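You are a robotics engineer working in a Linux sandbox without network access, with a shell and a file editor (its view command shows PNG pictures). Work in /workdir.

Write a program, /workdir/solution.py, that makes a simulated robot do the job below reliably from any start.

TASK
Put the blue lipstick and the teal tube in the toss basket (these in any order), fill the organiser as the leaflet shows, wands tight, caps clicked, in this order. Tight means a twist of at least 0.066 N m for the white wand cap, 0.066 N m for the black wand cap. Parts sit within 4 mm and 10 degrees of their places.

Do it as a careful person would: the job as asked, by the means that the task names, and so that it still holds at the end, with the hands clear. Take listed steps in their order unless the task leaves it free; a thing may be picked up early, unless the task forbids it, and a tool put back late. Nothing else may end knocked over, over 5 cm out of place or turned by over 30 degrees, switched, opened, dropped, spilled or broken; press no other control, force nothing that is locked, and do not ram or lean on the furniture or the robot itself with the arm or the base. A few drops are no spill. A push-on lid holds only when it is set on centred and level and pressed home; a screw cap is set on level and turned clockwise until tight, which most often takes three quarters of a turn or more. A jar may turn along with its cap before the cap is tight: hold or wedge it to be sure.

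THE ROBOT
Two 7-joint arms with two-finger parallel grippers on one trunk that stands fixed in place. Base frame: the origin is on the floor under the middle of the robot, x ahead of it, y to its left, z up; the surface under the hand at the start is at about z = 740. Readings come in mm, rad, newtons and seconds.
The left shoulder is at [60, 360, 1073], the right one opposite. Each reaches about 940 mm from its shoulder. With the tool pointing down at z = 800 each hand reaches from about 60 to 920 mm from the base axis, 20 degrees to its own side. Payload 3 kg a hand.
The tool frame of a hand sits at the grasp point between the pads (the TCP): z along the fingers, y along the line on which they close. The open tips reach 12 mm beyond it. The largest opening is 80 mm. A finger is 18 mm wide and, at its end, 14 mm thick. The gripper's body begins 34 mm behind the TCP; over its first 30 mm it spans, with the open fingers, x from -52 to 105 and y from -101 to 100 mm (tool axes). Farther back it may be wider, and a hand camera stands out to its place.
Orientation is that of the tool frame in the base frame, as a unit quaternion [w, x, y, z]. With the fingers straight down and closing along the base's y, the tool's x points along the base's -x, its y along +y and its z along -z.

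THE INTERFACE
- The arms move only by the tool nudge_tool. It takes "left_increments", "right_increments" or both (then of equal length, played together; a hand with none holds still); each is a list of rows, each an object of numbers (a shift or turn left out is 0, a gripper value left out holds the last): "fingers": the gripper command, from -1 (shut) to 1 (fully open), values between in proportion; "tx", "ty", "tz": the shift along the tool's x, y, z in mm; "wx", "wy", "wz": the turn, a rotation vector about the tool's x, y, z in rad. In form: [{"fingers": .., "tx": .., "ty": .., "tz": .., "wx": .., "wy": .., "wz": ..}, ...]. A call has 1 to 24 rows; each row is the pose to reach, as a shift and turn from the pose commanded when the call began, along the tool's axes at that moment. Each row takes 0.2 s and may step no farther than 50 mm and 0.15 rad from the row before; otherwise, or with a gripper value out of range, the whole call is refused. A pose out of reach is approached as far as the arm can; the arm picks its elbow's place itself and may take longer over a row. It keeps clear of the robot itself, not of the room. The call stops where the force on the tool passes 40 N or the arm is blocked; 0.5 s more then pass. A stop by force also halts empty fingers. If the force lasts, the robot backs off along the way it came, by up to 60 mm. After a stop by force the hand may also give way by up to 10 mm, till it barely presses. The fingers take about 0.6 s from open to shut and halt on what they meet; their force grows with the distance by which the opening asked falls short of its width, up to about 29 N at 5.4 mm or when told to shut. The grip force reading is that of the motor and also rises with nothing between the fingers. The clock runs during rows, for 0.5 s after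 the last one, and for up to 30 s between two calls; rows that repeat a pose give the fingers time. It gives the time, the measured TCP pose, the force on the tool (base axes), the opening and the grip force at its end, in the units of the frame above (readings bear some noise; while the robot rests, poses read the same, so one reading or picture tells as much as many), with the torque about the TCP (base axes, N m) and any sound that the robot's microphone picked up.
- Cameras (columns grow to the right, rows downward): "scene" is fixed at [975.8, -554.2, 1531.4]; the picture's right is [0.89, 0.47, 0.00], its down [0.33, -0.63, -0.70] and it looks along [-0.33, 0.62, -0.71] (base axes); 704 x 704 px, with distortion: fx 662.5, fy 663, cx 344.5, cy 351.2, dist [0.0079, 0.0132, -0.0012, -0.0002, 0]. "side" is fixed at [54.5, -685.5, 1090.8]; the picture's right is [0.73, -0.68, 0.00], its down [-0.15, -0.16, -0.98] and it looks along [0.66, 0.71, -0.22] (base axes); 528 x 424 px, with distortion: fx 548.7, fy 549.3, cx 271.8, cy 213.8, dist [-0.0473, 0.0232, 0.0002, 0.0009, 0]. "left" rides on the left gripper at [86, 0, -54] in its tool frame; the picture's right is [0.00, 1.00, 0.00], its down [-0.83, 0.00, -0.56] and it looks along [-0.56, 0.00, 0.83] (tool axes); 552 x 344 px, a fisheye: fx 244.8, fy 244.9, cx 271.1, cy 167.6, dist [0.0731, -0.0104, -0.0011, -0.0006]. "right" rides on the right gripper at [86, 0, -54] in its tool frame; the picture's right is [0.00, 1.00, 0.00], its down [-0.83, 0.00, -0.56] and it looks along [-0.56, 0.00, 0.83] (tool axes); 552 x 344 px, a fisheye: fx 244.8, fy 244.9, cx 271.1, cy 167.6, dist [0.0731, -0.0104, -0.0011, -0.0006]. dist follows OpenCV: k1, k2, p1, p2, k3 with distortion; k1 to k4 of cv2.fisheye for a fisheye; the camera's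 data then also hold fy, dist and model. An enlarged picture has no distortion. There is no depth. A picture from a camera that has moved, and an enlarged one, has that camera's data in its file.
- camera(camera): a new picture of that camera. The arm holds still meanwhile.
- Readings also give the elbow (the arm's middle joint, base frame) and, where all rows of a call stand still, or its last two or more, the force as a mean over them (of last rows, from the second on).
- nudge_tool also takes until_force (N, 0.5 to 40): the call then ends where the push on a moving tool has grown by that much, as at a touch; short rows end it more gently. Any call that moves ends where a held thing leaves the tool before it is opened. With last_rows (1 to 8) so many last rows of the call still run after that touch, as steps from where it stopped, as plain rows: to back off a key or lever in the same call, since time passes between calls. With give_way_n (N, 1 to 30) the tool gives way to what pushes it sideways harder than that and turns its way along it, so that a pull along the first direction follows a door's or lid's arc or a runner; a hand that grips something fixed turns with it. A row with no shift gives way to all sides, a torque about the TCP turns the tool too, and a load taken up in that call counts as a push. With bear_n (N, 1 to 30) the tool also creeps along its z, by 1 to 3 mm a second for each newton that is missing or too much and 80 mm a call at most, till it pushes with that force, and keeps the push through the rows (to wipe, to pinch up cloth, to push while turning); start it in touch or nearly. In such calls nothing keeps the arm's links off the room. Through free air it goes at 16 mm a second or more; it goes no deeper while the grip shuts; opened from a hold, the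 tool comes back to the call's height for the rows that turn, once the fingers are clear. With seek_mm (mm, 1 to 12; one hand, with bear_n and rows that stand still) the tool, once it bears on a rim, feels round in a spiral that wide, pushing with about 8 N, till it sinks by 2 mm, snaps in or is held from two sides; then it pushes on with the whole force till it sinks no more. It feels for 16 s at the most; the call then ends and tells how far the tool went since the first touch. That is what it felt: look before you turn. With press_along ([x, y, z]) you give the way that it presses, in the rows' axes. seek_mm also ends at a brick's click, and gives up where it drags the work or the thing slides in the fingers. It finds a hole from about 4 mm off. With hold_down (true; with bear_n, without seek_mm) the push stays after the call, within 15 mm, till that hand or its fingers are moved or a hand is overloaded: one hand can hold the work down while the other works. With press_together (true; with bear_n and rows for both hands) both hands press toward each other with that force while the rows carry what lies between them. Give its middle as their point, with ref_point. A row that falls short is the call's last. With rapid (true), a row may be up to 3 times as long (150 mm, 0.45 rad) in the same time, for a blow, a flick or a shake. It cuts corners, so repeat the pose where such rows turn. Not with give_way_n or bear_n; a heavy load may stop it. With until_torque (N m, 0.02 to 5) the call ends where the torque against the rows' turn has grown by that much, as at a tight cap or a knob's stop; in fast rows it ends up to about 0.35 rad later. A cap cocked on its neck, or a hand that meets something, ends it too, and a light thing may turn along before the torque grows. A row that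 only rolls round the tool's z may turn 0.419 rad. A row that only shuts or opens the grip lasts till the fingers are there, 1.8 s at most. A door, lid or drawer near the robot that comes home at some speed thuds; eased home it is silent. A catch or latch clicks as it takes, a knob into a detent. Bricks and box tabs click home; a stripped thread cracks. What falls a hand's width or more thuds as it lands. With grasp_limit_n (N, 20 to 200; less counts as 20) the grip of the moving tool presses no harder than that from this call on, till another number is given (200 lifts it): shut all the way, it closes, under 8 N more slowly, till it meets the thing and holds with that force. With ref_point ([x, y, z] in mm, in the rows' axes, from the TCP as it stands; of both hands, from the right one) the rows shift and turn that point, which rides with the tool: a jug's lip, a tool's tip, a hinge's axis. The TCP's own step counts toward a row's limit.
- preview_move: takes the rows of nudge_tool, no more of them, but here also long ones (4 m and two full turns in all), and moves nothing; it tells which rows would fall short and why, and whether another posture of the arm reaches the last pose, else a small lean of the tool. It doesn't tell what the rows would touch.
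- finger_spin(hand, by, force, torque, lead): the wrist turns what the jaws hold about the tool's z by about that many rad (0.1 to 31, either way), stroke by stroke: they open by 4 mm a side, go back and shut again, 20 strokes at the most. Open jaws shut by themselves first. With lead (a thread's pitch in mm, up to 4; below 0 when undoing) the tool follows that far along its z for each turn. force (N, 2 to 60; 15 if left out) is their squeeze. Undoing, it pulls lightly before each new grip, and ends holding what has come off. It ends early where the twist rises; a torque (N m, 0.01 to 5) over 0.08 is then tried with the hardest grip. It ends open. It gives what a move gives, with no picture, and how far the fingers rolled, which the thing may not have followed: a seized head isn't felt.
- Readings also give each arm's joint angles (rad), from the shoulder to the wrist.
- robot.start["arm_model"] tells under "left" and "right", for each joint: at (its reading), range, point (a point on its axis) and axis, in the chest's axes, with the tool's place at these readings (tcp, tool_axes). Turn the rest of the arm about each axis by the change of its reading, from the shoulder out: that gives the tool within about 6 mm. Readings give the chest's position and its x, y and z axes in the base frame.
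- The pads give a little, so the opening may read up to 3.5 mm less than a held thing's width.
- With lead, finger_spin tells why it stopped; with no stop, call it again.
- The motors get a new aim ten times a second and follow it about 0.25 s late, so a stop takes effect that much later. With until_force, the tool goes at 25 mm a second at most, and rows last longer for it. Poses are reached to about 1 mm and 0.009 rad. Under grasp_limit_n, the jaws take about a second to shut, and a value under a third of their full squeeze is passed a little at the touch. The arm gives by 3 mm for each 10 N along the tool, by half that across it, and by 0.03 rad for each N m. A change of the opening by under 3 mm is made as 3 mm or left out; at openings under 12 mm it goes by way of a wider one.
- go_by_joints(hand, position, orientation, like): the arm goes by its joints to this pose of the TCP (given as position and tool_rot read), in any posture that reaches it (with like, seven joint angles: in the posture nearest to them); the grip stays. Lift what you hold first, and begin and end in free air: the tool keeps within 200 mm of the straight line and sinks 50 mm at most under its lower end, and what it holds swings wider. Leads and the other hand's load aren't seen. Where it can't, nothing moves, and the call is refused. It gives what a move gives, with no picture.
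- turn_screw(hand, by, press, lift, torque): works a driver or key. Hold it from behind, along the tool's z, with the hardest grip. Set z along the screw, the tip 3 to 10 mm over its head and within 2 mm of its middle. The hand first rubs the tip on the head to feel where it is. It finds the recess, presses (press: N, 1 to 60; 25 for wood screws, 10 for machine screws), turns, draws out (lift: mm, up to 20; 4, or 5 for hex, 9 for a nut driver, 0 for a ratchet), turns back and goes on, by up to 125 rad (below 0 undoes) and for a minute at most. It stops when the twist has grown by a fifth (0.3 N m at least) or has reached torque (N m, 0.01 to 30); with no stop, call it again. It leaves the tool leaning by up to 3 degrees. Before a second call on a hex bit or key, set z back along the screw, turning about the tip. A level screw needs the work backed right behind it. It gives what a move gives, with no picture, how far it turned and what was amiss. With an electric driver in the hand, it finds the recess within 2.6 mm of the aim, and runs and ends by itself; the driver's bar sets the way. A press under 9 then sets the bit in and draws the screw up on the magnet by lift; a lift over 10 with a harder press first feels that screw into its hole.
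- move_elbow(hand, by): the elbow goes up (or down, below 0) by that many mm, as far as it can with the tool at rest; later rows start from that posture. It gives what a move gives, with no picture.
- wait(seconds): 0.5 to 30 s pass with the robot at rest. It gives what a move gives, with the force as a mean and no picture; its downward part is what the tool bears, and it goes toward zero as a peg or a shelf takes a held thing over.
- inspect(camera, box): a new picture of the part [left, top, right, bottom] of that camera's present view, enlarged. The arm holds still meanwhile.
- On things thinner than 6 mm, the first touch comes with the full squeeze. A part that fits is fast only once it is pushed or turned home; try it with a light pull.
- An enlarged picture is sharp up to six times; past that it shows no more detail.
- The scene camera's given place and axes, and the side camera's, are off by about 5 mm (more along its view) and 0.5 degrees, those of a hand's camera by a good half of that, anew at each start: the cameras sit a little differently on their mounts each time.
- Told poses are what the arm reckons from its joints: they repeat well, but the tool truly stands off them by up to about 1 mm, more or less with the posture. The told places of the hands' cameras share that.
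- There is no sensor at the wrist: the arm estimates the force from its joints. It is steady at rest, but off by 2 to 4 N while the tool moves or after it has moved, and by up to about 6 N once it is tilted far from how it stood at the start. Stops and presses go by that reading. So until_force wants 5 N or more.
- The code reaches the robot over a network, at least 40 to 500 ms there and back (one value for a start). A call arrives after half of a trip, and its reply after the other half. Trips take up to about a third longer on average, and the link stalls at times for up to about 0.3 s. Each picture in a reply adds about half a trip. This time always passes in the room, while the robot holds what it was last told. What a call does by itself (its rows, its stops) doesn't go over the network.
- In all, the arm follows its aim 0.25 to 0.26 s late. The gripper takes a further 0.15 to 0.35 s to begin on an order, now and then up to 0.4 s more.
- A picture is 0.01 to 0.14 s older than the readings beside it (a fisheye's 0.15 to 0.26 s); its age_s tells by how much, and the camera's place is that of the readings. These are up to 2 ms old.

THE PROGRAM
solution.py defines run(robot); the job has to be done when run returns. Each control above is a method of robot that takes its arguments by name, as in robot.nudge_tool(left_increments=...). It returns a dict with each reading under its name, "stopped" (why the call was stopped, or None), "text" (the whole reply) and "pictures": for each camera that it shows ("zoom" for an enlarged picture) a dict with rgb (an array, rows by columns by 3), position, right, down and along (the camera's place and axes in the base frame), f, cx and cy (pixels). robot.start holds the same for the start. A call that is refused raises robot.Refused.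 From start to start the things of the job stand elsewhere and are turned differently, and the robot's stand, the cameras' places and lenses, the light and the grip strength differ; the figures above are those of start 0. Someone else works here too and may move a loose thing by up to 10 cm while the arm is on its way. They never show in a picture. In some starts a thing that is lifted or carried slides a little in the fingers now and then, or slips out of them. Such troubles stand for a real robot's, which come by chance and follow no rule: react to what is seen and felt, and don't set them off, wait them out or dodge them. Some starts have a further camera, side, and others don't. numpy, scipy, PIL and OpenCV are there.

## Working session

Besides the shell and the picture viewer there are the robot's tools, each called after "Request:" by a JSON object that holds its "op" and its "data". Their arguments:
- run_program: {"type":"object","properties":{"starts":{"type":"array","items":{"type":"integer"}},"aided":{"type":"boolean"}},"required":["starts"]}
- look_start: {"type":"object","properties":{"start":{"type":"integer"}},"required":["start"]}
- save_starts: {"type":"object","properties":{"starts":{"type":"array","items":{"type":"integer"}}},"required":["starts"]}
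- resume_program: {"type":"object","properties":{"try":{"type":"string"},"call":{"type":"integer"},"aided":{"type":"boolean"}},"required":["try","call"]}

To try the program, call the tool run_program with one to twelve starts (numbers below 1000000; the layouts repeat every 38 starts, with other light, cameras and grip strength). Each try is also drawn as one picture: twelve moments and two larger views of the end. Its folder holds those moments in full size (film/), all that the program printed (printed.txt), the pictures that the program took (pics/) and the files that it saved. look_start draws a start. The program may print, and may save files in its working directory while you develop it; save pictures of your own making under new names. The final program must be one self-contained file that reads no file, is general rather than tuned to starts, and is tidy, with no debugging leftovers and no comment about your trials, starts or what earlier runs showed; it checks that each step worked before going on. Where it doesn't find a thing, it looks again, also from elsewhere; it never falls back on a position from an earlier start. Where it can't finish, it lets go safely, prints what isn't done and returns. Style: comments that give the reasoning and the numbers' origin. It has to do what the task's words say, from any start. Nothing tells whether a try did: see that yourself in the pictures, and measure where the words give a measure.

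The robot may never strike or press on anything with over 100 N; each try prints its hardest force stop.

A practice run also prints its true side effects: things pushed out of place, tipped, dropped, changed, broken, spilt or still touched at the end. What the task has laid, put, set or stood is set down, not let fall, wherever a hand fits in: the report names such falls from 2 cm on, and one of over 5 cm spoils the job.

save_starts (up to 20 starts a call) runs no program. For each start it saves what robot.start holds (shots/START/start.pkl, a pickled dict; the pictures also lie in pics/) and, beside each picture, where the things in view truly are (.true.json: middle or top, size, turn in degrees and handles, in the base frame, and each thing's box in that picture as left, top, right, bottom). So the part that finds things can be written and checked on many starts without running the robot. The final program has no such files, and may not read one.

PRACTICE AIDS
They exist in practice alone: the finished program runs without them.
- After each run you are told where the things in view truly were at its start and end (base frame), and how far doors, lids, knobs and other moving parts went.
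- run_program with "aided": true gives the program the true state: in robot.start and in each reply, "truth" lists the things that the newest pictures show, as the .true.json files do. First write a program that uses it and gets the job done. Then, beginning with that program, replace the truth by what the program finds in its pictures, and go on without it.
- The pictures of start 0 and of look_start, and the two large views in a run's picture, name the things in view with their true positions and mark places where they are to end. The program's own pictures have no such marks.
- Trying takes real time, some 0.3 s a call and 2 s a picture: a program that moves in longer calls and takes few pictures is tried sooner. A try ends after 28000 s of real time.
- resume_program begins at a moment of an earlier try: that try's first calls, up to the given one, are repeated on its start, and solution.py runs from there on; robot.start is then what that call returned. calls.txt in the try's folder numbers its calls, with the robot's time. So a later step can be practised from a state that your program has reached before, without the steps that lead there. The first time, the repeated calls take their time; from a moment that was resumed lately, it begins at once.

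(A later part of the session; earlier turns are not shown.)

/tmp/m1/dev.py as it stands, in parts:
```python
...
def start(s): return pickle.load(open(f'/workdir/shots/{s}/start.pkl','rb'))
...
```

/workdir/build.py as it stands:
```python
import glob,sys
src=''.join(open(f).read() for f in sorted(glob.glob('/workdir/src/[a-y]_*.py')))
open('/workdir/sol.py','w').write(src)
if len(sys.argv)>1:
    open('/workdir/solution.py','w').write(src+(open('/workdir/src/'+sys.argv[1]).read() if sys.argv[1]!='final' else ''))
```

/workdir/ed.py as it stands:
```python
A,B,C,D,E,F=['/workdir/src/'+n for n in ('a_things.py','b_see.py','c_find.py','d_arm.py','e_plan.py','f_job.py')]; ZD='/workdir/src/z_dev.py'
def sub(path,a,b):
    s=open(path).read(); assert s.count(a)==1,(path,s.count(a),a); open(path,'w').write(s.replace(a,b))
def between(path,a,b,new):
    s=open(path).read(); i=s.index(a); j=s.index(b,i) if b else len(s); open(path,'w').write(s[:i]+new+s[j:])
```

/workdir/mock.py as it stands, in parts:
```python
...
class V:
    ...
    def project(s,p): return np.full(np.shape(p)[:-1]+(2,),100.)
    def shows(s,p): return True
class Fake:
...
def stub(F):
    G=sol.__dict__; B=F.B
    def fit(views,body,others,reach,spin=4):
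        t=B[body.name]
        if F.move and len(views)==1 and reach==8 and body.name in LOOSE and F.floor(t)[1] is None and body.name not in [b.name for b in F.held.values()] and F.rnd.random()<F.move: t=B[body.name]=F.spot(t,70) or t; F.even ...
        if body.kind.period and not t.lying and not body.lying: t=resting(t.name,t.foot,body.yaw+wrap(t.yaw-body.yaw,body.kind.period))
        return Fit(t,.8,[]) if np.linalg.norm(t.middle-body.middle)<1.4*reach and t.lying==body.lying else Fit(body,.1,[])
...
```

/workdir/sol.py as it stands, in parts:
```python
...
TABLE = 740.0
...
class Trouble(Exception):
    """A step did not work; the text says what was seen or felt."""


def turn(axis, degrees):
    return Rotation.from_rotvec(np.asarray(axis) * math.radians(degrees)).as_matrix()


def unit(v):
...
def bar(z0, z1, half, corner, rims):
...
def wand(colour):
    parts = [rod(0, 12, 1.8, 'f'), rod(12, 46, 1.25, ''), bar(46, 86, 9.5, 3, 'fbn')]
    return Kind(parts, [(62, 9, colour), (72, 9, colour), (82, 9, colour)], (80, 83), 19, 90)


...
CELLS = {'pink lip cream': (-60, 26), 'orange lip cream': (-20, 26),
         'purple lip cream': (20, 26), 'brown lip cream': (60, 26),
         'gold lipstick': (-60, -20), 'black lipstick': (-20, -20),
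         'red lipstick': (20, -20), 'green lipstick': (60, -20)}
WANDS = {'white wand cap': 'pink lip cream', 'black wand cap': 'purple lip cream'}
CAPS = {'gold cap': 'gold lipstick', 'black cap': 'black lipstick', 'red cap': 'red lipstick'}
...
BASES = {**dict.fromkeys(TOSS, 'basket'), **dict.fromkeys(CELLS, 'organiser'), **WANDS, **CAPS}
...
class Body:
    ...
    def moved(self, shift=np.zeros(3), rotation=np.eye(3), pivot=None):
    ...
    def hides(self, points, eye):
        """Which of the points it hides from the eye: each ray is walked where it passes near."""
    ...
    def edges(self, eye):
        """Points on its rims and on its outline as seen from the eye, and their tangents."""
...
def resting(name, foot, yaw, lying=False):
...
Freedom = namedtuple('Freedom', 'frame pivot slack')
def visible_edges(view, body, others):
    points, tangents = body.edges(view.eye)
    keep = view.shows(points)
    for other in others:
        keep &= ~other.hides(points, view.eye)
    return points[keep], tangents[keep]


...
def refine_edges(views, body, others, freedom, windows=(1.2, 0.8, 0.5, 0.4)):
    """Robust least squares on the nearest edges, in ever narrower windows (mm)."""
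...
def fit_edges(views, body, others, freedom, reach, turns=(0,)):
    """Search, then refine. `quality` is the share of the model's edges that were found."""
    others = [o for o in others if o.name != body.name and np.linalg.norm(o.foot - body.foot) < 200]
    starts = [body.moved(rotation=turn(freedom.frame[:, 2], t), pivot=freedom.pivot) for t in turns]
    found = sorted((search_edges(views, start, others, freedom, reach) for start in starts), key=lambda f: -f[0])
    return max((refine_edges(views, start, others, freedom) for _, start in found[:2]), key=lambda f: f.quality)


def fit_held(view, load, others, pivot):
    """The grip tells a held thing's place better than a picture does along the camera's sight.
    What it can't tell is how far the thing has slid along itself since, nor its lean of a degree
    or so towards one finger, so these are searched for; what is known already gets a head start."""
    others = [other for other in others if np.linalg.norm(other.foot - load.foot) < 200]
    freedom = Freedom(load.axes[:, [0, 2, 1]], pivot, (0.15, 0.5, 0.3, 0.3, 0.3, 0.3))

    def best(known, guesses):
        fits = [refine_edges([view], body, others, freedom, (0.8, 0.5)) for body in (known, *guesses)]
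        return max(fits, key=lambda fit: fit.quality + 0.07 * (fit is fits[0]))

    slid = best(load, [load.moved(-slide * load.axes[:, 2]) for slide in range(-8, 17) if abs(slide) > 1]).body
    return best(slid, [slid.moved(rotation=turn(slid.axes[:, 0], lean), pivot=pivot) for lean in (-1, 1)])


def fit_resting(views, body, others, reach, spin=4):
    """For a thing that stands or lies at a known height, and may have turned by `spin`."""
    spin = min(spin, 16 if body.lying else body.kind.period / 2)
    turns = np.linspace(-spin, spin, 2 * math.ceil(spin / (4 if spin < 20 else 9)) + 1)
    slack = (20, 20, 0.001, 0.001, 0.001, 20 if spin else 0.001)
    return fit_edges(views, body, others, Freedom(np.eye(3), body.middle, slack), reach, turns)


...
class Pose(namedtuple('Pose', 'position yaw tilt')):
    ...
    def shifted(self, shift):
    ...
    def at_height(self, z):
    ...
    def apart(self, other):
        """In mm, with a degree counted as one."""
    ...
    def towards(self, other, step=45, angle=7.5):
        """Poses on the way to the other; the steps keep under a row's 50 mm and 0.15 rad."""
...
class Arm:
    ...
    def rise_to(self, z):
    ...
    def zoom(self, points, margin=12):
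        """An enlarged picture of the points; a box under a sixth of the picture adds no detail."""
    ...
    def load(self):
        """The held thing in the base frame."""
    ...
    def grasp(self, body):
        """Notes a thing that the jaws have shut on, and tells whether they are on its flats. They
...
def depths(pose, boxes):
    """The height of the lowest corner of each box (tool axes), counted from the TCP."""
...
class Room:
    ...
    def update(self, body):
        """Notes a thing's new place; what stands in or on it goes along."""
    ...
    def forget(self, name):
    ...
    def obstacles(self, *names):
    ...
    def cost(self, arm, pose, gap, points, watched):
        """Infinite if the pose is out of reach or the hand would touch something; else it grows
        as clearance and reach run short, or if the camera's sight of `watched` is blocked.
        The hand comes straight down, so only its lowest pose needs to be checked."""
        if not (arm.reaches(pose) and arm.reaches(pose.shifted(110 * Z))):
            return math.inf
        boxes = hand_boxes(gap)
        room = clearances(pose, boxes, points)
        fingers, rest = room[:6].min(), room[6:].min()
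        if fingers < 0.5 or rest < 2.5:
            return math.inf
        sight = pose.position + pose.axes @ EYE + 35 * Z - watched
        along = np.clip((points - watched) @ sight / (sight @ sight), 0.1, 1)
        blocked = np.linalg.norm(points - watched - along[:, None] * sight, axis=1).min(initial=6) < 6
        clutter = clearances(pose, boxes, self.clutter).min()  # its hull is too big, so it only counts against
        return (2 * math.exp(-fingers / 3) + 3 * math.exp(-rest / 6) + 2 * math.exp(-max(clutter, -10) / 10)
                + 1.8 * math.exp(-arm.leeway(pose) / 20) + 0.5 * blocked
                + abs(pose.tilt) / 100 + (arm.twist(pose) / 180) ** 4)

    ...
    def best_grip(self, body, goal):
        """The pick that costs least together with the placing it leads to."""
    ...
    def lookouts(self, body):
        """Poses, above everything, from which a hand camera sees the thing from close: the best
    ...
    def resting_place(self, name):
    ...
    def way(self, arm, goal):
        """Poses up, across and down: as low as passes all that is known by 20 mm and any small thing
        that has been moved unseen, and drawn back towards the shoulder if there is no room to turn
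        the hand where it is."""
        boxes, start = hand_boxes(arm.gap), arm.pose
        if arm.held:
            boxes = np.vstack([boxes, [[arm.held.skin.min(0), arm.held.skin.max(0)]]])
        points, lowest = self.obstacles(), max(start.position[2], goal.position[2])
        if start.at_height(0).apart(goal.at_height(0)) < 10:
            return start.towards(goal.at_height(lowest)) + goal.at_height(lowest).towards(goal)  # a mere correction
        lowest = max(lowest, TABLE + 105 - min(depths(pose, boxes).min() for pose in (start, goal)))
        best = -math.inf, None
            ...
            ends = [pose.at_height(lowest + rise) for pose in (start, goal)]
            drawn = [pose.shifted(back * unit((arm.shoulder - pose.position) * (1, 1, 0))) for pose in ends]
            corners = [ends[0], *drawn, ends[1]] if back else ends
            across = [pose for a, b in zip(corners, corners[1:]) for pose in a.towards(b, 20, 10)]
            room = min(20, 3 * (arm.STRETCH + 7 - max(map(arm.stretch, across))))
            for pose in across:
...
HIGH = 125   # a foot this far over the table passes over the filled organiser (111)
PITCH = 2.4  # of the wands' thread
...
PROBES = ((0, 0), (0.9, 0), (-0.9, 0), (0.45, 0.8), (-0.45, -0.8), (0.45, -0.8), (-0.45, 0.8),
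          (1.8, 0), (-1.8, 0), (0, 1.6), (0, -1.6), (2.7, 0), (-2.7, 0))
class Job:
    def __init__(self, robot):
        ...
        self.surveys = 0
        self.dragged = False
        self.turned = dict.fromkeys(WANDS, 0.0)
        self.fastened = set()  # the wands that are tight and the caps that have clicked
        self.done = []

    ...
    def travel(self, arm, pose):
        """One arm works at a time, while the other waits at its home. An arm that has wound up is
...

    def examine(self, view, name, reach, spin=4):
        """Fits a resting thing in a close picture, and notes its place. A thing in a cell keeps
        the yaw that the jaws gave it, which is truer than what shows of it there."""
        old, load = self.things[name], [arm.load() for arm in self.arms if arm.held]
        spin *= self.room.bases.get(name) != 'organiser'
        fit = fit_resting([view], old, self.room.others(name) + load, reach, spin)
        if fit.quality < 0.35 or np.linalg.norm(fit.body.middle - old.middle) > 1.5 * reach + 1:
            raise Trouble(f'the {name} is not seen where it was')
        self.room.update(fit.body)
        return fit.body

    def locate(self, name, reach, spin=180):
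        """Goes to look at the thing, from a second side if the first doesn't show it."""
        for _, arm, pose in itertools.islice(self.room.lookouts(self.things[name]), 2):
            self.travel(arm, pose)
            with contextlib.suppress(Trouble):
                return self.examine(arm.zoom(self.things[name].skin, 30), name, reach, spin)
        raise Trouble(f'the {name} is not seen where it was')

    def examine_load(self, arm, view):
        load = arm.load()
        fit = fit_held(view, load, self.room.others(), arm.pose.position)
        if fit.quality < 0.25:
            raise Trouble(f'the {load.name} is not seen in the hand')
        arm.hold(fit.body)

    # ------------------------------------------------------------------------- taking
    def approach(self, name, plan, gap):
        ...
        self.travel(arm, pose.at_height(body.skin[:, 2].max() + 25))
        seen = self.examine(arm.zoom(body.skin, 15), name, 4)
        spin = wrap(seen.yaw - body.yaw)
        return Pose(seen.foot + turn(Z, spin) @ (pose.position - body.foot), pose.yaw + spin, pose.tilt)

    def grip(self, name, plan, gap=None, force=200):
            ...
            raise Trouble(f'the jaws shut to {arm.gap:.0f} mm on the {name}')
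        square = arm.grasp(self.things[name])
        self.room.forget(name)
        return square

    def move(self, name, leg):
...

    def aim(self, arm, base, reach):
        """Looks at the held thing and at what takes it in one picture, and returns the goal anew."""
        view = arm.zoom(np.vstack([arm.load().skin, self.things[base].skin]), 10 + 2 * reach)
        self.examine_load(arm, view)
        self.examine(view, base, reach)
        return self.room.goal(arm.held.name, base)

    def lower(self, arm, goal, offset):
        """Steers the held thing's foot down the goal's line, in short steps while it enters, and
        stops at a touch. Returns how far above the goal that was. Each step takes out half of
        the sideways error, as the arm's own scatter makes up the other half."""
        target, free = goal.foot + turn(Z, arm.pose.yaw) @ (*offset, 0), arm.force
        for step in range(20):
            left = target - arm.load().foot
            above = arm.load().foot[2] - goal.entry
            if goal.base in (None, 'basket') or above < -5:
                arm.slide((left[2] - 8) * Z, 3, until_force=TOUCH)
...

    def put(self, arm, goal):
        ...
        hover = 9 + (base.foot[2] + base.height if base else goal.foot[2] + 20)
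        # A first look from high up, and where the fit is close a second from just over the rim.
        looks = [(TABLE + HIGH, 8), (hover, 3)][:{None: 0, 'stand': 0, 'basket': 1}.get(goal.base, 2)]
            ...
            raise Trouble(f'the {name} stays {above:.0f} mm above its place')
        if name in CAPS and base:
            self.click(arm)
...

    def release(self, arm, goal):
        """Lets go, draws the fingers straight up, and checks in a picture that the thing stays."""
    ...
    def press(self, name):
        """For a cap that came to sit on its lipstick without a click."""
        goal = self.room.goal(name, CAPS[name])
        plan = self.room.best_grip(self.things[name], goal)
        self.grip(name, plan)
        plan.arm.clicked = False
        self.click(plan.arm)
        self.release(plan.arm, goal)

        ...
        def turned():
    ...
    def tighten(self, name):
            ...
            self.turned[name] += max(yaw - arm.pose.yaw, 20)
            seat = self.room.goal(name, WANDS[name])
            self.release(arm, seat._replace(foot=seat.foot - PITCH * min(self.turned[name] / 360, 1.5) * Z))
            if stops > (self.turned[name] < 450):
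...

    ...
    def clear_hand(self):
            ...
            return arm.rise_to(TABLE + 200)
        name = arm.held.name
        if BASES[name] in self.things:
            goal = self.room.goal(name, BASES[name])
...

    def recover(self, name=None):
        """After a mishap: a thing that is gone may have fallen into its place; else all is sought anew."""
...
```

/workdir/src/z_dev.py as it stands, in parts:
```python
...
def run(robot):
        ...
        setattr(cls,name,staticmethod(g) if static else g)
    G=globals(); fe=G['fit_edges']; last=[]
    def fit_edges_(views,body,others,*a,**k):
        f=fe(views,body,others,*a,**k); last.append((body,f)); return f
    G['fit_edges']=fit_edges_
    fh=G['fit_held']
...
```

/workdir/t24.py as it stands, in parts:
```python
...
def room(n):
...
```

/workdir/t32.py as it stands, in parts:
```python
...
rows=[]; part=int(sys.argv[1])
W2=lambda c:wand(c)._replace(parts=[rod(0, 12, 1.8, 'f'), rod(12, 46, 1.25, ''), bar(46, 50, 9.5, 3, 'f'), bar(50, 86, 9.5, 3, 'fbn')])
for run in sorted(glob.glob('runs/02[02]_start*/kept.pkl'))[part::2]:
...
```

```bash
cd /workdir && python - <<'EOF'
from ed import *
sub(A,'''    """A step did not work; the text says what was seen or felt."""
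''','''    """A step did not work; the text says what was seen or felt."""


class Hidden(Trouble):
    """A picture shows too little of a thing to tell whether it is there."""
''')
sub(A,"bar(46, 86, 9.5, 3, 'fbn')]","bar(46, 50, 9.5, 3, 'f'), bar(50, 86, 9.5, 3, 'fbn')]")
# fitting
sub(B,'''    keep = view.shows(points)
    for other in others:
        keep &= ~other.hides(points, view.eye)''','''    keep = view.shows(points)
    for other in others:
        if other.name != body.name and np.linalg.norm(other.foot - body.foot) < 200:
            keep &= ~other.hides(points, view.eye)''')
sub(B,"    others = [o for o in others if o.name != body.name and np.linalg.norm(o.foot - body.foot) < 200]\n","")
sub(B,"    others = [other for other in others if np.linalg.norm(other.foot - load.foot) < 200]\n","")
between(B,"def fit_resting(views, body, others, reach, spin=4):",None,'''def fit_resting(views, body, others, reach, spin=4, head_start=0):
    """For a thing that stands or lies at a known height, and may have turned by `spin`. Gloss
    makes false edges, so the place where it is known to be can be given a head start."""
    spin = min(spin, 16 if body.lying else body.kind.period / 2)
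    turns = np.linspace(-spin, spin, 2 * math.ceil(spin / (4 if spin < 20 else 9)) + 1)
    freedom = Freedom(np.eye(3), body.middle, (20, 20, 0.001, 0.001, 0.001, 20 if spin else 0.001))
    found = fit_edges(views, body, others, freedom, reach, turns)
    stayed = refine_edges(views, body, others, freedom) if head_start else found
    return stayed if stayed.quality + head_start > found.quality else found
''')
# way
between(E,"        points, lowest = self.obstacles(),","            drawn = [pose.shifted(back",'''        if start.at_height(0).apart(goal.at_height(0)) < 10:  # a mere correction
            over = goal.at_height(max(start.position[2], goal.position[2]))
            return start.towards(over) + over.towards(goal)
        points, best = self.obstacles(), (-math.inf, None)
        level = TABLE + 105 - min(depths(pose, boxes).min() for pose in (start, goal))
        for back, rise in sorted(itertools.product((0, 60, 140), range(0, 225, 25)), key=sum):
            ends = [pose.at_height(max(pose.position[2], level + rise)) for pose in (start, goal)]
''')
sub(E,"arm.STRETCH + 7 -","arm.STRETCH + 10 -")
sub(E,"+ 0.5 * blocked","+ blocked")
# job
between(F,"    def examine(self, view, name, reach, spin=4):","    def examine_load(",'''    def examine(self, view, name, reach, spin=4):
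        """Fits a resting thing in a close picture, and notes its place. A thing in a cell keeps
        the yaw that the jaws gave it, which is truer than what shows of it there."""
        old, others = self.things[name], self.room.others(name) + [arm.load() for arm in self.arms if arm.held]
        if len(visible_edges(view, old, others)[0]) < 0.4 * len(old.edges(view.eye)[0]):
            raise Hidden(f'the {name} is hidden')
        spin *= self.room.bases.get(name) != 'organiser'
        body, quality, _ = fit_resting([view], old, others, reach, spin, head_start=0.1 * (spin < 45))
        shift, needed = body.middle - old.middle, 0.2 if name == 'organiser' else 0.35  # its thin lines blur sooner
        if quality < needed or np.linalg.norm(shift) > 1.5 * reach + 1:
            raise Trouble(f'the {name} is not seen where it was')
        # Seen at a slope under 1, a mm of error in height makes more than a mm along the sight.
        sight = old.middle - view.eye
        along = unit(sight * (1, 1, 0))
        trust = min(1, (sight[2] / (sight @ along)) ** 2)
        self.room.update(body.moved((trust - 1) * (shift @ along) * along))
        return self.things[name]

    def locate(self, name, reach, spin=180):
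        """Goes to look at the thing, from up to three sides."""
        for _, arm, pose in itertools.islice(self.room.lookouts(self.things[name]), 3):
            self.travel(arm, pose)
            with contextlib.suppress(Trouble):
                return self.examine(arm.zoom(self.things[name].skin, 30), name, reach, spin)
        raise Trouble(f'the {name} is not seen where it was')

''')
sub(F,'''        seen = self.examine(arm.zoom(body.skin, 15), name, 4)
        spin =''','''        with contextlib.suppress(Hidden):
            self.examine(arm.zoom(body.skin, 15), name, 4)
        seen = self.things[name]
        spin =''')
sub(F,'''        square = arm.grasp(self.things[name])
        self.room.forget(name)
''','''        square = arm.grasp(self.things[name])
        self.seat = self.room.goal(name, BASES[name]) if self.room.bases.get(name) == BASES[name] else None
        self.room.forget(name)
''')
between(F,"    def aim(self, arm, base, reach):","    def lower(",'''    def aim(self, arm, base, reach):
        """Looks at the held thing and at what takes it in one picture, and tells whether that was
        seen. A bottle or a lipstick that doesn't show is taken to be in the middle of its cell."""
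        view = arm.zoom(np.vstack([arm.load().skin, self.things[base].skin]), 10 + 2 * reach)
        self.examine_load(arm, view)
        with contextlib.suppress(Trouble):
            self.examine(view, base, reach)
            return True
        if base in CELLS:
            with contextlib.suppress(Trouble):
                self.examine(view, 'organiser', reach, spin=0)
                self.room.update(resting(base, self.room.goal(base, 'organiser').foot, self.things[base].yaw))
                return True
        return False

''')
between(F,"        # A first look from high up, and where","        if name in CAPS and base:",'''        if goal.base not in (None, 'stand'):
            self.over(arm, goal, pose.yaw, TABLE + HIGH)
            # If a new survey has vouched for the place since it was missed, touch will have to do.
            if not self.aim(arm, goal.base, 8) and name not in self.doubted:
                self.doubted.add(name)
                raise Trouble(f'the {goal.base} is not seen where it was')
            if goal.base != 'basket':
                self.over(arm, self.room.goal(name, goal.base), pose.yaw, hover)
                self.aim(arm, goal.base, 3)
            goal = self.room.goal(name, goal.base)
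        self.over(arm, goal, pose.yaw, hover)
        arm.clicked = False
        for offset in PROBES:
            above = self.lower(arm, goal, offset)
            if base and above < -6:
                raise Trouble(f'the {name} meets nothing at its place')
            if above < (8 if base else 25):  # every rim is 20 or more above its floor
                break
            arm.rise_to(arm.pose.position[2] + max(3, goal.entry + 6 - arm.load().foot[2]))
        else:
            raise Trouble(f'the {name} stays {above:.0f} mm above its place')
        self.seat = goal
''')
between(F,"        name = arm.held.name\n        if BASES[name] in self.things:","    def recover(",'''        if self.seat:
            return self.release(arm, self.seat)
        arm.rise_to(TABLE + 200)
        self.put(arm, self.room.resting_place(arm.held.name))

''')
sub(F,'''        self.dragged = False
''','''        self.dragged = False
        self.seat = None       # the goal at which the held thing rests already
        self.doubted = set()   # the things whose place once didn't show from above it
''')
sub(F,'''        goal = self.room.goal(name, CAPS[name])
        plan = self.room.best_grip(self.things[name], goal)
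''','''        plan = self.room.best_grip(self.things[name], self.room.goal(name, CAPS[name]))
''')
sub(F,"self.release(plan.arm, goal)","self.release(plan.arm, self.seat)")
sub(F,'''            seat = self.room.goal(name, WANDS[name])
            self.release(arm, seat._replace(foot=seat.foot - PITCH * min(self.turned[name] / 360, 1.5) * Z))''','''            self.release(arm, self.seat._replace(foot=self.seat.foot - PITCH * min(self.turned[name] / 360, 1.5) * Z))''')
M='/workdir/mock.py'
sub(M,"def fit(views,body,others,reach,spin=4):","def fit(views,body,others,reach,spin=4,head_start=0):")
sub(M,"    def shows(s,p): return True","    def shows(s,p): return np.ones(np.shape(p)[:-1],bool)")
sub(ZD,'''    G=globals(); fe=G['fit_edges']; last=[]
    def fit_edges_(views,body,others,*a,**k):
        f=fe(views,body,others,*a,**k); last.append((body,f)); return f
    G['fit_edges']=fit_edges_''','''    G=globals(); fe=G['fit_resting']; last=[]
    def fit_edges_(views,body,others,*a,**k):
        f=fe(views,body,others,*a,**k); last.append((body,f)); return f
    G['fit_resting']=fit_edges_''')
EOF
export OMP_NUM_THREADS=1; python build.py; (python mock.py 5 16 20 > o1.txt 2>&1 &) ; python mock.py 28 22 36 37 > o2.txt 2>&1; cut -c1-400 o1.txt o2.txt
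```

```text
5 15/15 750 calls 52s {'organiser': 45} [] extra ['teal tube', 'gold cap'] [] []
16 15/15 714 calls 47s {'organiser': 45} [] extra [] ['pink lip cream>organiser l35:4.5', 'white wand cap>pink lip cream l47:5.0'] []
20 15/15 737 calls 33s  [] extra [] [] []
28 15/15 828 calls 65s {'organiser': 45} [] extra ['purple lip cream', 'gold lipstick'] ['gold lipstick>None l0:4.9', 'black lipstick>organiser l10:4.7'] []
22 15/15 735 calls 65s  [] extra ['blue lipstick', 'gold cap'] ['gold cap>None r-46:5.9'] []
36 15/15 819 calls 70s  [] extra ['red cap', 'purple lip cream'] ['purple lip cream>None r0:7.6'] []
37 15/15 779 calls 39s  [] extra [] [] []
```

```bash
cd /workdir && export OMP_NUM_THREADS=1; python build.py z_dev.py; cp sol.py mock.py /tmp/m1/ && cd /tmp/m1 && (nohup nice python mock.py -s 0.15 -m 0.15 $(seq 38 75) > /workdir/o1.txt 2>&1 &)
```

```text
(no output)
```

Request:
{"op": "run_program", "data": {"starts": [5,16,23,28,22,36,8,0], "aided": true}}

```text
start 5: the program ran to its end; ended at 1244 s after 780 calls; force stops 0; side effects: none; picture: runs/023_start5/film.png
truly, at the start (base frame, mm): blue lipstick middle [558.0, -87.0, 770.0], turned 155.0 degrees; toss basket top [658.0, -365.0, 742.0], turned -90.0 degrees; teal tube middle [799.0, 251.0, 781.0], turned -59.0 degrees; marble organiser middle [763.0, 53.0, 755.0], turned -176.0 degrees; gold satin lipstick middle [600.0, 63.0, 774.0], turned -150.0 degrees; black satin lipstick middle [705.0, 171.0, 774.0], turned 167.0 degrees; red satin lipstick middle [624.0, -57.0, 774.0], turned -137.0 degrees; green satin lipstick middle [800.0, 169.0, 778.0], turned -118.0 degrees; pink lip cream middle [791.0, -252.0, 773.0], turned -119.0 degrees; orange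 lip cream middle [731.0, -110.0, 789.0], turned -113.0 degrees; purple lip cream middle [822.0, -73.0, 773.0], turned -3.0 degrees; brown lip cream middle [666.0, -204.0, 789.0], turned -58.0 degrees; gold lipstick cap middle [780.0, -108.0, 762.0], turned 85.0 degrees; black lipstick cap middle [646.0, 218.0, 762.0], turned 41.0 degrees; red lipstick cap middle [664.0, 305.0, 762.0], turned 177.0 degrees; white wand cap middle [755.0, -159.0, 795.0], turned -100.0 degrees
truly, at the end (base frame, mm): blue lipstick middle [658.0, -388.0, 772.0], turned 136.0 degrees; toss basket top [658.0, -365.0, 742.0], turned -90.0 degrees; teal tube middle [657.0, -341.0, 783.0], turned -137.0 degrees; marble organiser middle [720.0, 52.0, 755.0], turned -176.0 degrees; gold satin lipstick middle [779.0, 75.0, 784.0], turned 153.0 degrees; black satin lipstick middle [740.0, 72.0, 784.0], turned 91.0 degrees; red satin lipstick middle [698.0, 70.0, 784.0], turned 157.0 degrees; green satin lipstick middle [660.0, 68.0, 788.0], turned -169.0 degrees; pink lip cream middle [782.0, 30.0, 783.0], turned -177.0 degrees; orange lip cream middle [743.0, 28.0, 799.0], turned -176.0 degrees; purple lip cream middle [702.0, 25.0, 783.0], turned 2.0 degrees; brown lip cream middle [663.0, 22.0, 799.0], turned 4.0 degrees; gold lipstick cap middle [779.0, 75.0, 804.0], turned 129.0 degrees; black lipstick cap middle [740.0, 72.0, 804.0], turned 18.0 degrees; red lipstick cap middle [698.0, 70.0, 804.0], turned -174.0 degrees; white wand cap middle [782.0, 30.0, 805.0], turned -177.0 degrees
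All is in its place.
done 15/15 calls 780 real 1205 cpu 101

start 16: the program ran to its end; ended at 1372 s after 792 calls; force stops 0; side effects: none; picture: runs/023_start16/film.png
truly, at the start (base frame, mm): blue lipstick middle [627.0, 223.0, 770.0], turned 137.0 degrees; toss basket top [688.0, -185.0, 742.0], turned 176.0 degrees; teal tube middle [732.0, 429.0, 781.0], turned -42.0 degrees; marble organiser middle [806.0, 154.0, 755.0], turned 180.0 degrees; gold satin lipstick middle [654.0, 296.0, 774.0], turned 80.0 degrees; black satin lipstick middle [780.0, 243.0, 774.0], turned 94.0 degrees; red satin lipstick middle [648.0, 125.0, 774.0], turned -29.0 degrees; green satin lipstick middle [836.0, 310.0, 778.0], turned 0.0 degrees; pink lip cream middle [892.0, 67.0, 773.0], turned 168.0 degrees; orange lip cream middle [619.0, -22.0, 789.0], turned -87.0 degrees; purple lip cream middle [591.0, 105.0, 773.0], turned -40.0 degrees; brown lip cream middle [792.0, 33.0, 789.0], turned -94.0 degrees; gold lipstick cap middle [839.0, 357.0, 762.0], turned 33.0 degrees; black lipstick cap middle [681.0, 225.0, 762.0], turned 81.0 degrees; red lipstick cap middle [822.0, 438.0, 762.0], turned -100.0 degrees; white wand cap middle [850.0, -52.0, 795.0], turned -86.0 degrees
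truly, at the end (base frame, mm): blue lipstick middle [664.0, -184.0, 772.0], turned 99.0 degrees; toss basket top [688.0, -185.0, 742.0], turned 176.0 degrees; teal tube middle [712.0, -186.0, 783.0], turned -47.0 degrees; marble organiser middle [767.0, 156.0, 755.0], turned -177.0 degrees; gold satin lipstick middle [826.0, 178.0, 784.0], turned 48.0 degrees; black satin lipstick middle [786.0, 176.0, 784.0], turned 105.0 degrees; red satin lipstick middle [746.0, 175.0, 784.0], turned -79.0 degrees; green satin lipstick middle [706.0, 173.0, 788.0], turned -78.0 degrees; pink lip cream middle [828.0, 133.0, 783.0], turned 93.0 degrees; orange lip cream middle [788.0, 130.0, 799.0], turned 3.0 degrees; purple lip cream middle [748.0, 128.0, 783.0], turned -2.0 degrees; brown lip cream middle [709.0, 126.0, 799.0], turned -87.0 degrees; gold lipstick cap middle [826.0, 178.0, 804.0], turned -73.0 degrees; black lipstick cap middle [786.0, 176.0, 804.0], turned 75.0 degrees; red lipstick cap middle [746.0, 175.0, 804.0], turned 173.0 degrees; white wand cap middle [828.0, 133.0, 805.0], turned 0.0 degrees
All is in its place.
done 15/15 calls 792 real 1278 cpu 103

start 23: the program ran to its end; ended at 903 s after 414 calls; force stops 0; side effects: none; picture: runs/023_start23/film.png
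truly, at the start (base frame, mm): blue lipstick middle [716.0, 335.0, 770.0], turned 114.0 degrees; toss basket top [643.0, -229.0, 742.0], turned -1.0 degrees; teal tube middle [835.0, 243.0, 781.0], turned -86.0 degrees; marble organiser middle [543.0, 197.0, 755.0], turned -167.0 degrees; gold satin lipstick middle [702.0, 198.0, 774.0], turned 107.0 degrees; black satin lipstick middle [740.0, 69.0, 774.0], turned 45.0 degrees; red satin lipstick middle [679.0, 105.0, 774.0], turned 103.0 degrees; green satin lipstick middle [635.0, 452.0, 778.0], turned 33.0 degrees; pink lip cream middle [512.0, 38.0, 773.0], turned -55.0 degrees; orange lip cream middle [620.0, -89.0, 789.0], turned -90.0 degrees; purple lip cream middle [533.0, -150.0, 773.0], turned -106.0 degrees; brown lip cream middle [809.0, -71.0, 789.0], turned -58.0 degrees; gold lipstick cap middle [724.0, 24.0, 762.0], turned -44.0 degrees; black lipstick cap middle [827.0, 81.0, 762.0], turned -170.0 degrees; red lipstick cap middle [665.0, 379.0, 762.0], turned -138.0 degrees; white wand cap middle [752.0, -53.0, 795.0], turned -86.0 degrees
truly, at the end (base frame, mm): blue lipstick middle [619.0, -228.0, 772.0], turned 74.0 degrees; toss basket top [643.0, -229.0, 742.0], turned -1.0 degrees; teal tube middle [502.0, -93.0, 746.0], turned -101.0 degrees; marble organiser middle [543.0, 197.0, 755.0], turned -167.0 degrees; gold satin lipstick middle [702.0, 198.0, 774.0], turned 107.0 degrees; black satin lipstick middle [740.0, 69.0, 774.0], turned 45.0 degrees; red satin lipstick middle [679.0, 105.0, 774.0], turned 103.0 degrees; green satin lipstick middle [635.0, 452.0, 778.0], turned 33.0 degrees; pink lip cream middle [512.0, 38.0, 773.0], turned -55.0 degrees; orange lip cream middle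 [620.0, -89.0, 789.0], turned -90.0 degrees; purple lip cream middle [533.0, -150.0, 773.0], turned -106.0 degrees; brown lip cream middle [809.0, -71.0, 789.0], turned -58.0 degrees; gold lipstick cap middle [724.0, 24.0, 762.0], turned -44.0 degrees; black lipstick cap middle [370.0, 9.0, 762.0], turned 126.0 degrees; red lipstick cap middle [665.0, 379.0, 762.0], turned -138.0 degrees; white wand cap middle [752.0, -53.0, 795.0], turned -86.0 degrees
Looking again: the teal tube slipped out of the fingers.
Looking again: a move was stopped: stopped in row 6 (left hand): the force on the tool changed by as much as was asked; the commanded pose now lies on the row's line, as far along as the tool got.
Looking again: a move was stopped: stopped in row 7 (left hand): the force on the tool changed by as much as was asked; the commanded pose now lies on the row's line, as far along as the tool got.
Looking again: the teal tube slipped out of the fingers.
Looking again: the teal tube is not seen where it was.
Looking again: the teal tube is not seen where it was.
Not done: teal tube, pink lip cream, orange lip cream, purple lip cream, brown lip cream, white wand cap, black wand cap, gold lipstick, black lipstick, red lipstick, green lipstick, gold cap, black cap, red cap.
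done 1/15 calls 414 real 811 cpu 180

start 28: the program ran to its end; ended at 1460 s after 921 calls; force stops 0; side effects: none; picture: runs/023_start28/film.png
truly, at the start (base frame, mm): blue lipstick middle [745.0, 272.0, 770.0], turned -52.0 degrees; toss basket top [574.0, -202.0, 742.0], turned -103.0 degrees; teal tube middle [802.0, 196.0, 781.0], turned -66.0 degrees; marble organiser middle [823.0, 10.0, 755.0], turned 87.0 degrees; gold satin lipstick middle [726.0, 214.0, 774.0], turned 159.0 degrees; black satin lipstick middle [707.0, 337.0, 774.0], turned 115.0 degrees; red satin lipstick middle [612.0, 102.0, 774.0], turned -57.0 degrees; green satin lipstick middle [647.0, 197.0, 778.0], turned 109.0 degrees; pink lip cream middle [693.0, 54.0, 773.0], turned -40.0 degrees; orange lip cream middle [620.0, -36.0, 789.0], turned -101.0 degrees; purple lip cream middle [676.0, -161.0, 773.0], turned 136.0 degrees; brown lip cream middle [727.0, -86.0, 789.0], turned -57.0 degrees; gold lipstick cap middle [662.0, 4.0, 762.0], turned 46.0 degrees; black lipstick cap middle [832.0, 244.0, 762.0], turned 31.0 degrees; red lipstick cap middle [593.0, 282.0, 762.0], turned -121.0 degrees; white wand cap middle [792.0, -180.0, 795.0], turned -90.0 degrees
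truly, at the end (base frame, mm): blue lipstick middle [568.0, -226.0, 772.0], turned -23.0 degrees; toss basket top [574.0, -202.0, 742.0], turned -103.0 degrees; teal tube middle [579.0, -177.0, 783.0], turned -61.0 degrees; marble organiser middle [734.0, 68.0, 755.0], turned 90.0 degrees; gold satin lipstick middle [755.0, 8.0, 784.0], turned -86.0 degrees; black satin lipstick middle [754.0, 48.0, 784.0], turned 160.0 degrees; red satin lipstick middle [755.0, 88.0, 784.0], turned -76.0 degrees; green satin lipstick middle [754.0, 128.0, 788.0], turned -7.0 degrees; pink lip cream middle [708.0, 8.0, 783.0], turned -1.0 degrees; orange lip cream middle [708.0, 48.0, 799.0], turned -89.0 degrees; purple lip cream middle [708.0, 88.0, 783.0], turned 179.0 degrees; brown lip cream middle [708.0, 129.0, 799.0], turned -90.0 degrees; gold lipstick cap middle [755.0, 8.0, 804.0], turned 45.0 degrees; black lipstick cap middle [754.0, 48.0, 804.0], turned -4.0 degrees; red lipstick cap middle [755.0, 88.0, 804.0], turned -118.0 degrees; white wand cap middle [708.0, 8.0, 805.0], turned 88.0 degrees
Looking again: the organiser is not seen where it was.
All is in its place.
done 15/15 calls 921 real 1388 cpu 135

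start 22: the program ran to its end; ended at 1828 s after 940 calls; force stops 0; side effects: none; picture: runs/023_start22/film.png
truly, at the start (base frame, mm): blue lipstick middle [728.0, 338.0, 770.0], turned 125.0 degrees; toss basket top [694.0, -283.0, 742.0], turned 26.0 degrees; teal tube middle [674.0, 251.0, 781.0], turned -101.0 degrees; marble organiser middle [622.0, 6.0, 755.0], turned -40.0 degrees; gold satin lipstick middle [726.0, 173.0, 774.0], turned 122.0 degrees; black satin lipstick middle [554.0, 161.0, 774.0], turned -87.0 degrees; red satin lipstick middle [874.0, 117.0, 774.0], turned 58.0 degrees; green satin lipstick middle [832.0, 172.0, 778.0], turned -88.0 degrees; pink lip cream middle [658.0, -177.0, 773.0], turned 32.0 degrees; orange lip cream middle [694.0, -132.0, 789.0], turned -83.0 degrees; purple lip cream middle [837.0, 49.0, 773.0], turned 98.0 degrees; brown lip cream middle [766.0, -108.0, 789.0], turned -114.0 degrees; gold lipstick cap middle [886.0, -15.0, 762.0], turned 164.0 degrees; black lipstick cap middle [764.0, 84.0, 762.0], turned 160.0 degrees; red lipstick cap middle [547.0, 216.0, 762.0], turned 25.0 degrees; white wand cap middle [812.0, -164.0, 795.0], turned -90.0 degrees
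truly, at the end (base frame, mm): blue lipstick middle [673.0, -293.0, 772.0], turned 88.0 degrees; toss basket top [694.0, -283.0, 742.0], turned 26.0 degrees; teal tube middle [715.0, -271.0, 783.0], turned -71.0 degrees; marble organiser middle [622.0, 6.0, 755.0], turned -40.0 degrees; gold satin lipstick middle [563.0, 29.0, 784.0], turned 99.0 degrees; black satin lipstick middle [593.0, 3.0, 784.0], turned 178.0 degrees; red satin lipstick middle [624.0, -22.0, 784.0], turned 144.0 degrees; green satin lipstick middle [655.0, -50.0, 788.0], turned -49.0 degrees; pink lip cream middle [593.0, 64.0, 783.0], turned 47.0 degrees; orange lip cream middle [624.0, 40.0, 799.0], turned -40.0 degrees; purple lip cream middle [654.0, 13.0, 783.0], turned -131.0 degrees; brown lip cream middle [686.0, -12.0, 799.0], turned -40.0 degrees; gold lipstick cap middle [886.0, -15.0, 762.0], turned 164.0 degrees; black lipstick cap middle [764.0, 84.0, 762.0], turned 160.0 degrees; red lipstick cap middle [547.0, 216.0, 762.0], turned 25.0 degrees; white wand cap middle [593.0, 64.0, 805.0], turned 138.0 degrees
Looking again: the right arm fell short of a pose.
Looking again: a move was stopped: stopped in row 5 (right hand): the arm was blocked (forearm on something outside); the commanded pose is now the measured one.
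Looking again: a move was stopped: stopped in row 5 (right hand): the arm was blocked (forearm on something outside); the commanded pose is now the measured one.
Looking again: a move was stopped: stopped in row 4 (right hand): the arm was blocked (forearm on something outside); the commanded pose is now the measured one.
Looking again: a move was stopped: stopped in row 4 (right hand): the arm was blocked (forearm on something outside); the commanded pose is now the measured one.
Looking again: a move was stopped: stopped in row 5 (right hand): the arm was blocked (forearm on something outside); the commanded pose is now the measured one.
Not done: gold cap, black cap, red cap.
done 12/15 calls 940 real 1675 cpu 203

start 36: the program ran to its end; ended at 1500 s after 904 calls; force stops 0; side effects: none; picture: runs/023_start36/film.png
truly, at the start (base frame, mm): blue lipstick middle [553.0, 101.0, 770.0], turned -96.0 degrees; toss basket top [654.0, -323.0, 742.0], turned 170.0 degrees; teal tube middle [719.0, 159.0, 781.0], turned -95.0 degrees; marble organiser middle [694.0, -26.0, 755.0], turned -91.0 degrees; gold satin lipstick middle [651.0, 98.0, 774.0], turned -85.0 degrees; black satin lipstick middle [645.0, 254.0, 774.0], turned 87.0 degrees; red satin lipstick middle [628.0, -160.0, 774.0], turned 171.0 degrees; green satin lipstick middle [773.0, -148.0, 778.0], turned -155.0 degrees; pink lip cream middle [531.0, -112.0, 773.0], turned 16.0 degrees; orange lip cream middle [602.0, -209.0, 789.0], turned -60.0 degrees; purple lip cream middle [779.0, -109.0, 773.0], turned -76.0 degrees; brown lip cream middle [702.0, -163.0, 789.0], turned -82.0 degrees; gold lipstick cap middle [729.0, 249.0, 762.0], turned 122.0 degrees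; black lipstick cap middle [580.0, 1.0, 762.0], turned 115.0 degrees; red lipstick cap middle [781.0, 46.0, 762.0], turned -77.0 degrees; white wand cap middle [768.0, -193.0, 795.0], turned -90.0 degrees
truly, at the end (base frame, mm): blue lipstick middle [679.0, -327.0, 772.0], turned -120.0 degrees; toss basket top [654.0, -323.0, 742.0], turned 170.0 degrees; teal tube middle [632.0, -316.0, 783.0], turned -102.0 degrees; marble organiser middle [694.0, -27.0, 755.0], turned -91.0 degrees; gold satin lipstick middle [674.0, 34.0, 784.0], turned -88.0 degrees; black satin lipstick middle [674.0, -6.0, 784.0], turned -22.0 degrees; red satin lipstick middle [674.0, -46.0, 784.0], turned 146.0 degrees; green satin lipstick middle [672.0, -86.0, 788.0], turned -147.0 degrees; pink lip cream middle [720.0, 33.0, 783.0], turned -2.0 degrees; orange lip cream middle [720.0, -7.0, 799.0], turned -1.0 degrees; purple lip cream middle [719.0, -46.0, 783.0], turned -92.0 degrees; brown lip cream middle [720.0, -86.0, 799.0], turned -1.0 degrees; gold lipstick cap middle [674.0, 34.0, 804.0], turned 157.0 degrees; black lipstick cap middle [674.0, -6.0, 804.0], turned 102.0 degrees; red lipstick cap middle [674.0, -46.0, 804.0], turned -124.0 degrees; white wand cap middle [720.0, 33.0, 805.0], turned 87.0 degrees
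Looking again: the right arm fell short of a pose.
All is in its place.
done 15/15 calls 904 real 1451 cpu 156

start 8: the program ran to its end; ended at 1263 s after 796 calls; force stops 0; side effects: none; picture: runs/023_start8/film.png
truly, at the start (base frame, mm): blue lipstick middle [861.0, 425.0, 770.0], turned 113.0 degrees; toss basket top [760.0, -189.0, 742.0], turned 23.0 degrees; teal tube middle [686.0, 422.0, 781.0], turned -80.0 degrees; marble organiser middle [702.0, 231.0, 755.0], turned -145.0 degrees; gold satin lipstick middle [515.0, 338.0, 774.0], turned -107.0 degrees; black satin lipstick middle [567.0, 91.0, 774.0], turned 157.0 degrees; red satin lipstick middle [779.0, 101.0, 774.0], turned 58.0 degrees; green satin lipstick middle [755.0, 399.0, 778.0], turned -157.0 degrees; pink lip cream middle [568.0, 177.0, 773.0], turned -110.0 degrees; orange lip cream middle [752.0, -8.0, 789.0], turned -97.0 degrees; purple lip cream middle [838.0, 218.0, 773.0], turned 45.0 degrees; brown lip cream middle [735.0, 28.0, 789.0], turned -88.0 degrees; gold lipstick cap middle [859.0, 355.0, 762.0], turned -19.0 degrees; black lipstick cap middle [879.0, -42.0, 762.0], turned -73.0 degrees; red lipstick cap middle [664.0, 353.0, 762.0], turned 76.0 degrees; white wand cap middle [818.0, -43.0, 795.0], turned -90.0 degrees
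truly, at the end (base frame, mm): blue lipstick middle [739.0, -198.0, 772.0], turned 97.0 degrees; toss basket top [760.0, -189.0, 742.0], turned 23.0 degrees; teal tube middle [783.0, -178.0, 783.0], turned -115.0 degrees; marble organiser middle [702.0, 231.0, 755.0], turned -145.0 degrees; gold satin lipstick middle [739.0, 281.0, 784.0], turned -116.0 degrees; black satin lipstick middle [707.0, 260.0, 784.0], turned 130.0 degrees; red satin lipstick middle [675.0, 235.0, 784.0], turned -21.0 degrees; green satin lipstick middle [641.0, 213.0, 788.0], turned -175.0 degrees; pink lip cream middle [766.0, 244.0, 783.0], turned -56.0 degrees; orange lip cream middle [734.0, 221.0, 799.0], turned -54.0 degrees; purple lip cream middle [701.0, 198.0, 783.0], turned 124.0 degrees; brown lip cream middle [668.0, 175.0, 799.0], turned -55.0 degrees; gold lipstick cap middle [739.0, 281.0, 804.0], turned -73.0 degrees; black lipstick cap middle [707.0, 260.0, 804.0], turned 174.0 degrees; red lipstick cap middle [675.0, 235.0, 804.0], turned 66.0 degrees; white wand cap middle [766.0, 244.0, 805.0], turned 36.0 degrees
All is in its place.
done 15/15 calls 796 real 1200 cpu 104

start 0: the program ran to its end; ended at 1416 s after 883 calls; force stops 0; side effects: none; picture: runs/023_start0/film.png
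truly, at the start (base frame, mm): blue lipstick middle [538.0, 403.0, 770.0], turned 148.0 degrees; toss basket top [708.0, -265.0, 742.0], turned -90.0 degrees; teal tube middle [761.0, 260.0, 781.0], turned -60.0 degrees; marble organiser middle [637.0, 49.0, 755.0], turned -96.0 degrees; gold satin lipstick middle [792.0, 201.0, 774.0], turned -144.0 degrees; black satin lipstick middle [755.0, 411.0, 774.0], turned 113.0 degrees; red satin lipstick middle [540.0, 274.0, 774.0], turned 26.0 degrees; green satin lipstick middle [841.0, 114.0, 778.0], turned 145.0 degrees; pink lip cream middle [813.0, -51.0, 773.0], turned 65.0 degrees; orange lip cream middle [726.0, 46.0, 789.0], turned -82.0 degrees; purple lip cream middle [836.0, -271.0, 773.0], turned 130.0 degrees; brown lip cream middle [750.0, -133.0, 789.0], turned -84.0 degrees; gold lipstick cap middle [543.0, 73.0, 762.0], turned -74.0 degrees; black lipstick cap middle [908.0, 314.0, 762.0], turned 101.0 degrees; red lipstick cap middle [756.0, 323.0, 762.0], turned -19.0 degrees; white wand cap middle [799.0, -142.0, 795.0], turned -87.0 degrees
truly, at the end (base frame, mm): blue lipstick middle [708.0, -287.0, 772.0], turned 51.0 degrees; toss basket top [708.0, -265.0, 742.0], turned -90.0 degrees; teal tube middle [708.0, -240.0, 783.0], turned -137.0 degrees; marble organiser middle [637.0, 49.0, 755.0], turned -96.0 degrees; gold satin lipstick middle [623.0, 111.0, 784.0], turned -111.0 degrees; black satin lipstick middle [619.0, 72.0, 784.0], turned 144.0 degrees; red satin lipstick middle [616.0, 32.0, 784.0], turned 95.0 degrees; green satin lipstick middle [610.0, -8.0, 788.0], turned 167.0 degrees; pink lip cream middle [669.0, 106.0, 783.0], turned -82.0 degrees; orange lip cream middle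 [665.0, 66.0, 799.0], turned -97.0 degrees; purple lip cream middle [661.0, 27.0, 783.0], turned 173.0 degrees; brown lip cream middle [657.0, -12.0, 799.0], turned -6.0 degrees; gold lipstick cap middle [623.0, 111.0, 804.0], turned -72.0 degrees; black lipstick cap middle [619.0, 72.0, 804.0], turned 58.0 degrees; red lipstick cap middle [616.0, 32.0, 804.0], turned 22.0 degrees; white wand cap middle [669.0, 106.0, 805.0], turned 98.0 degrees
All is in its place.
done 15/15 calls 883 real 1448 cpu 138
```

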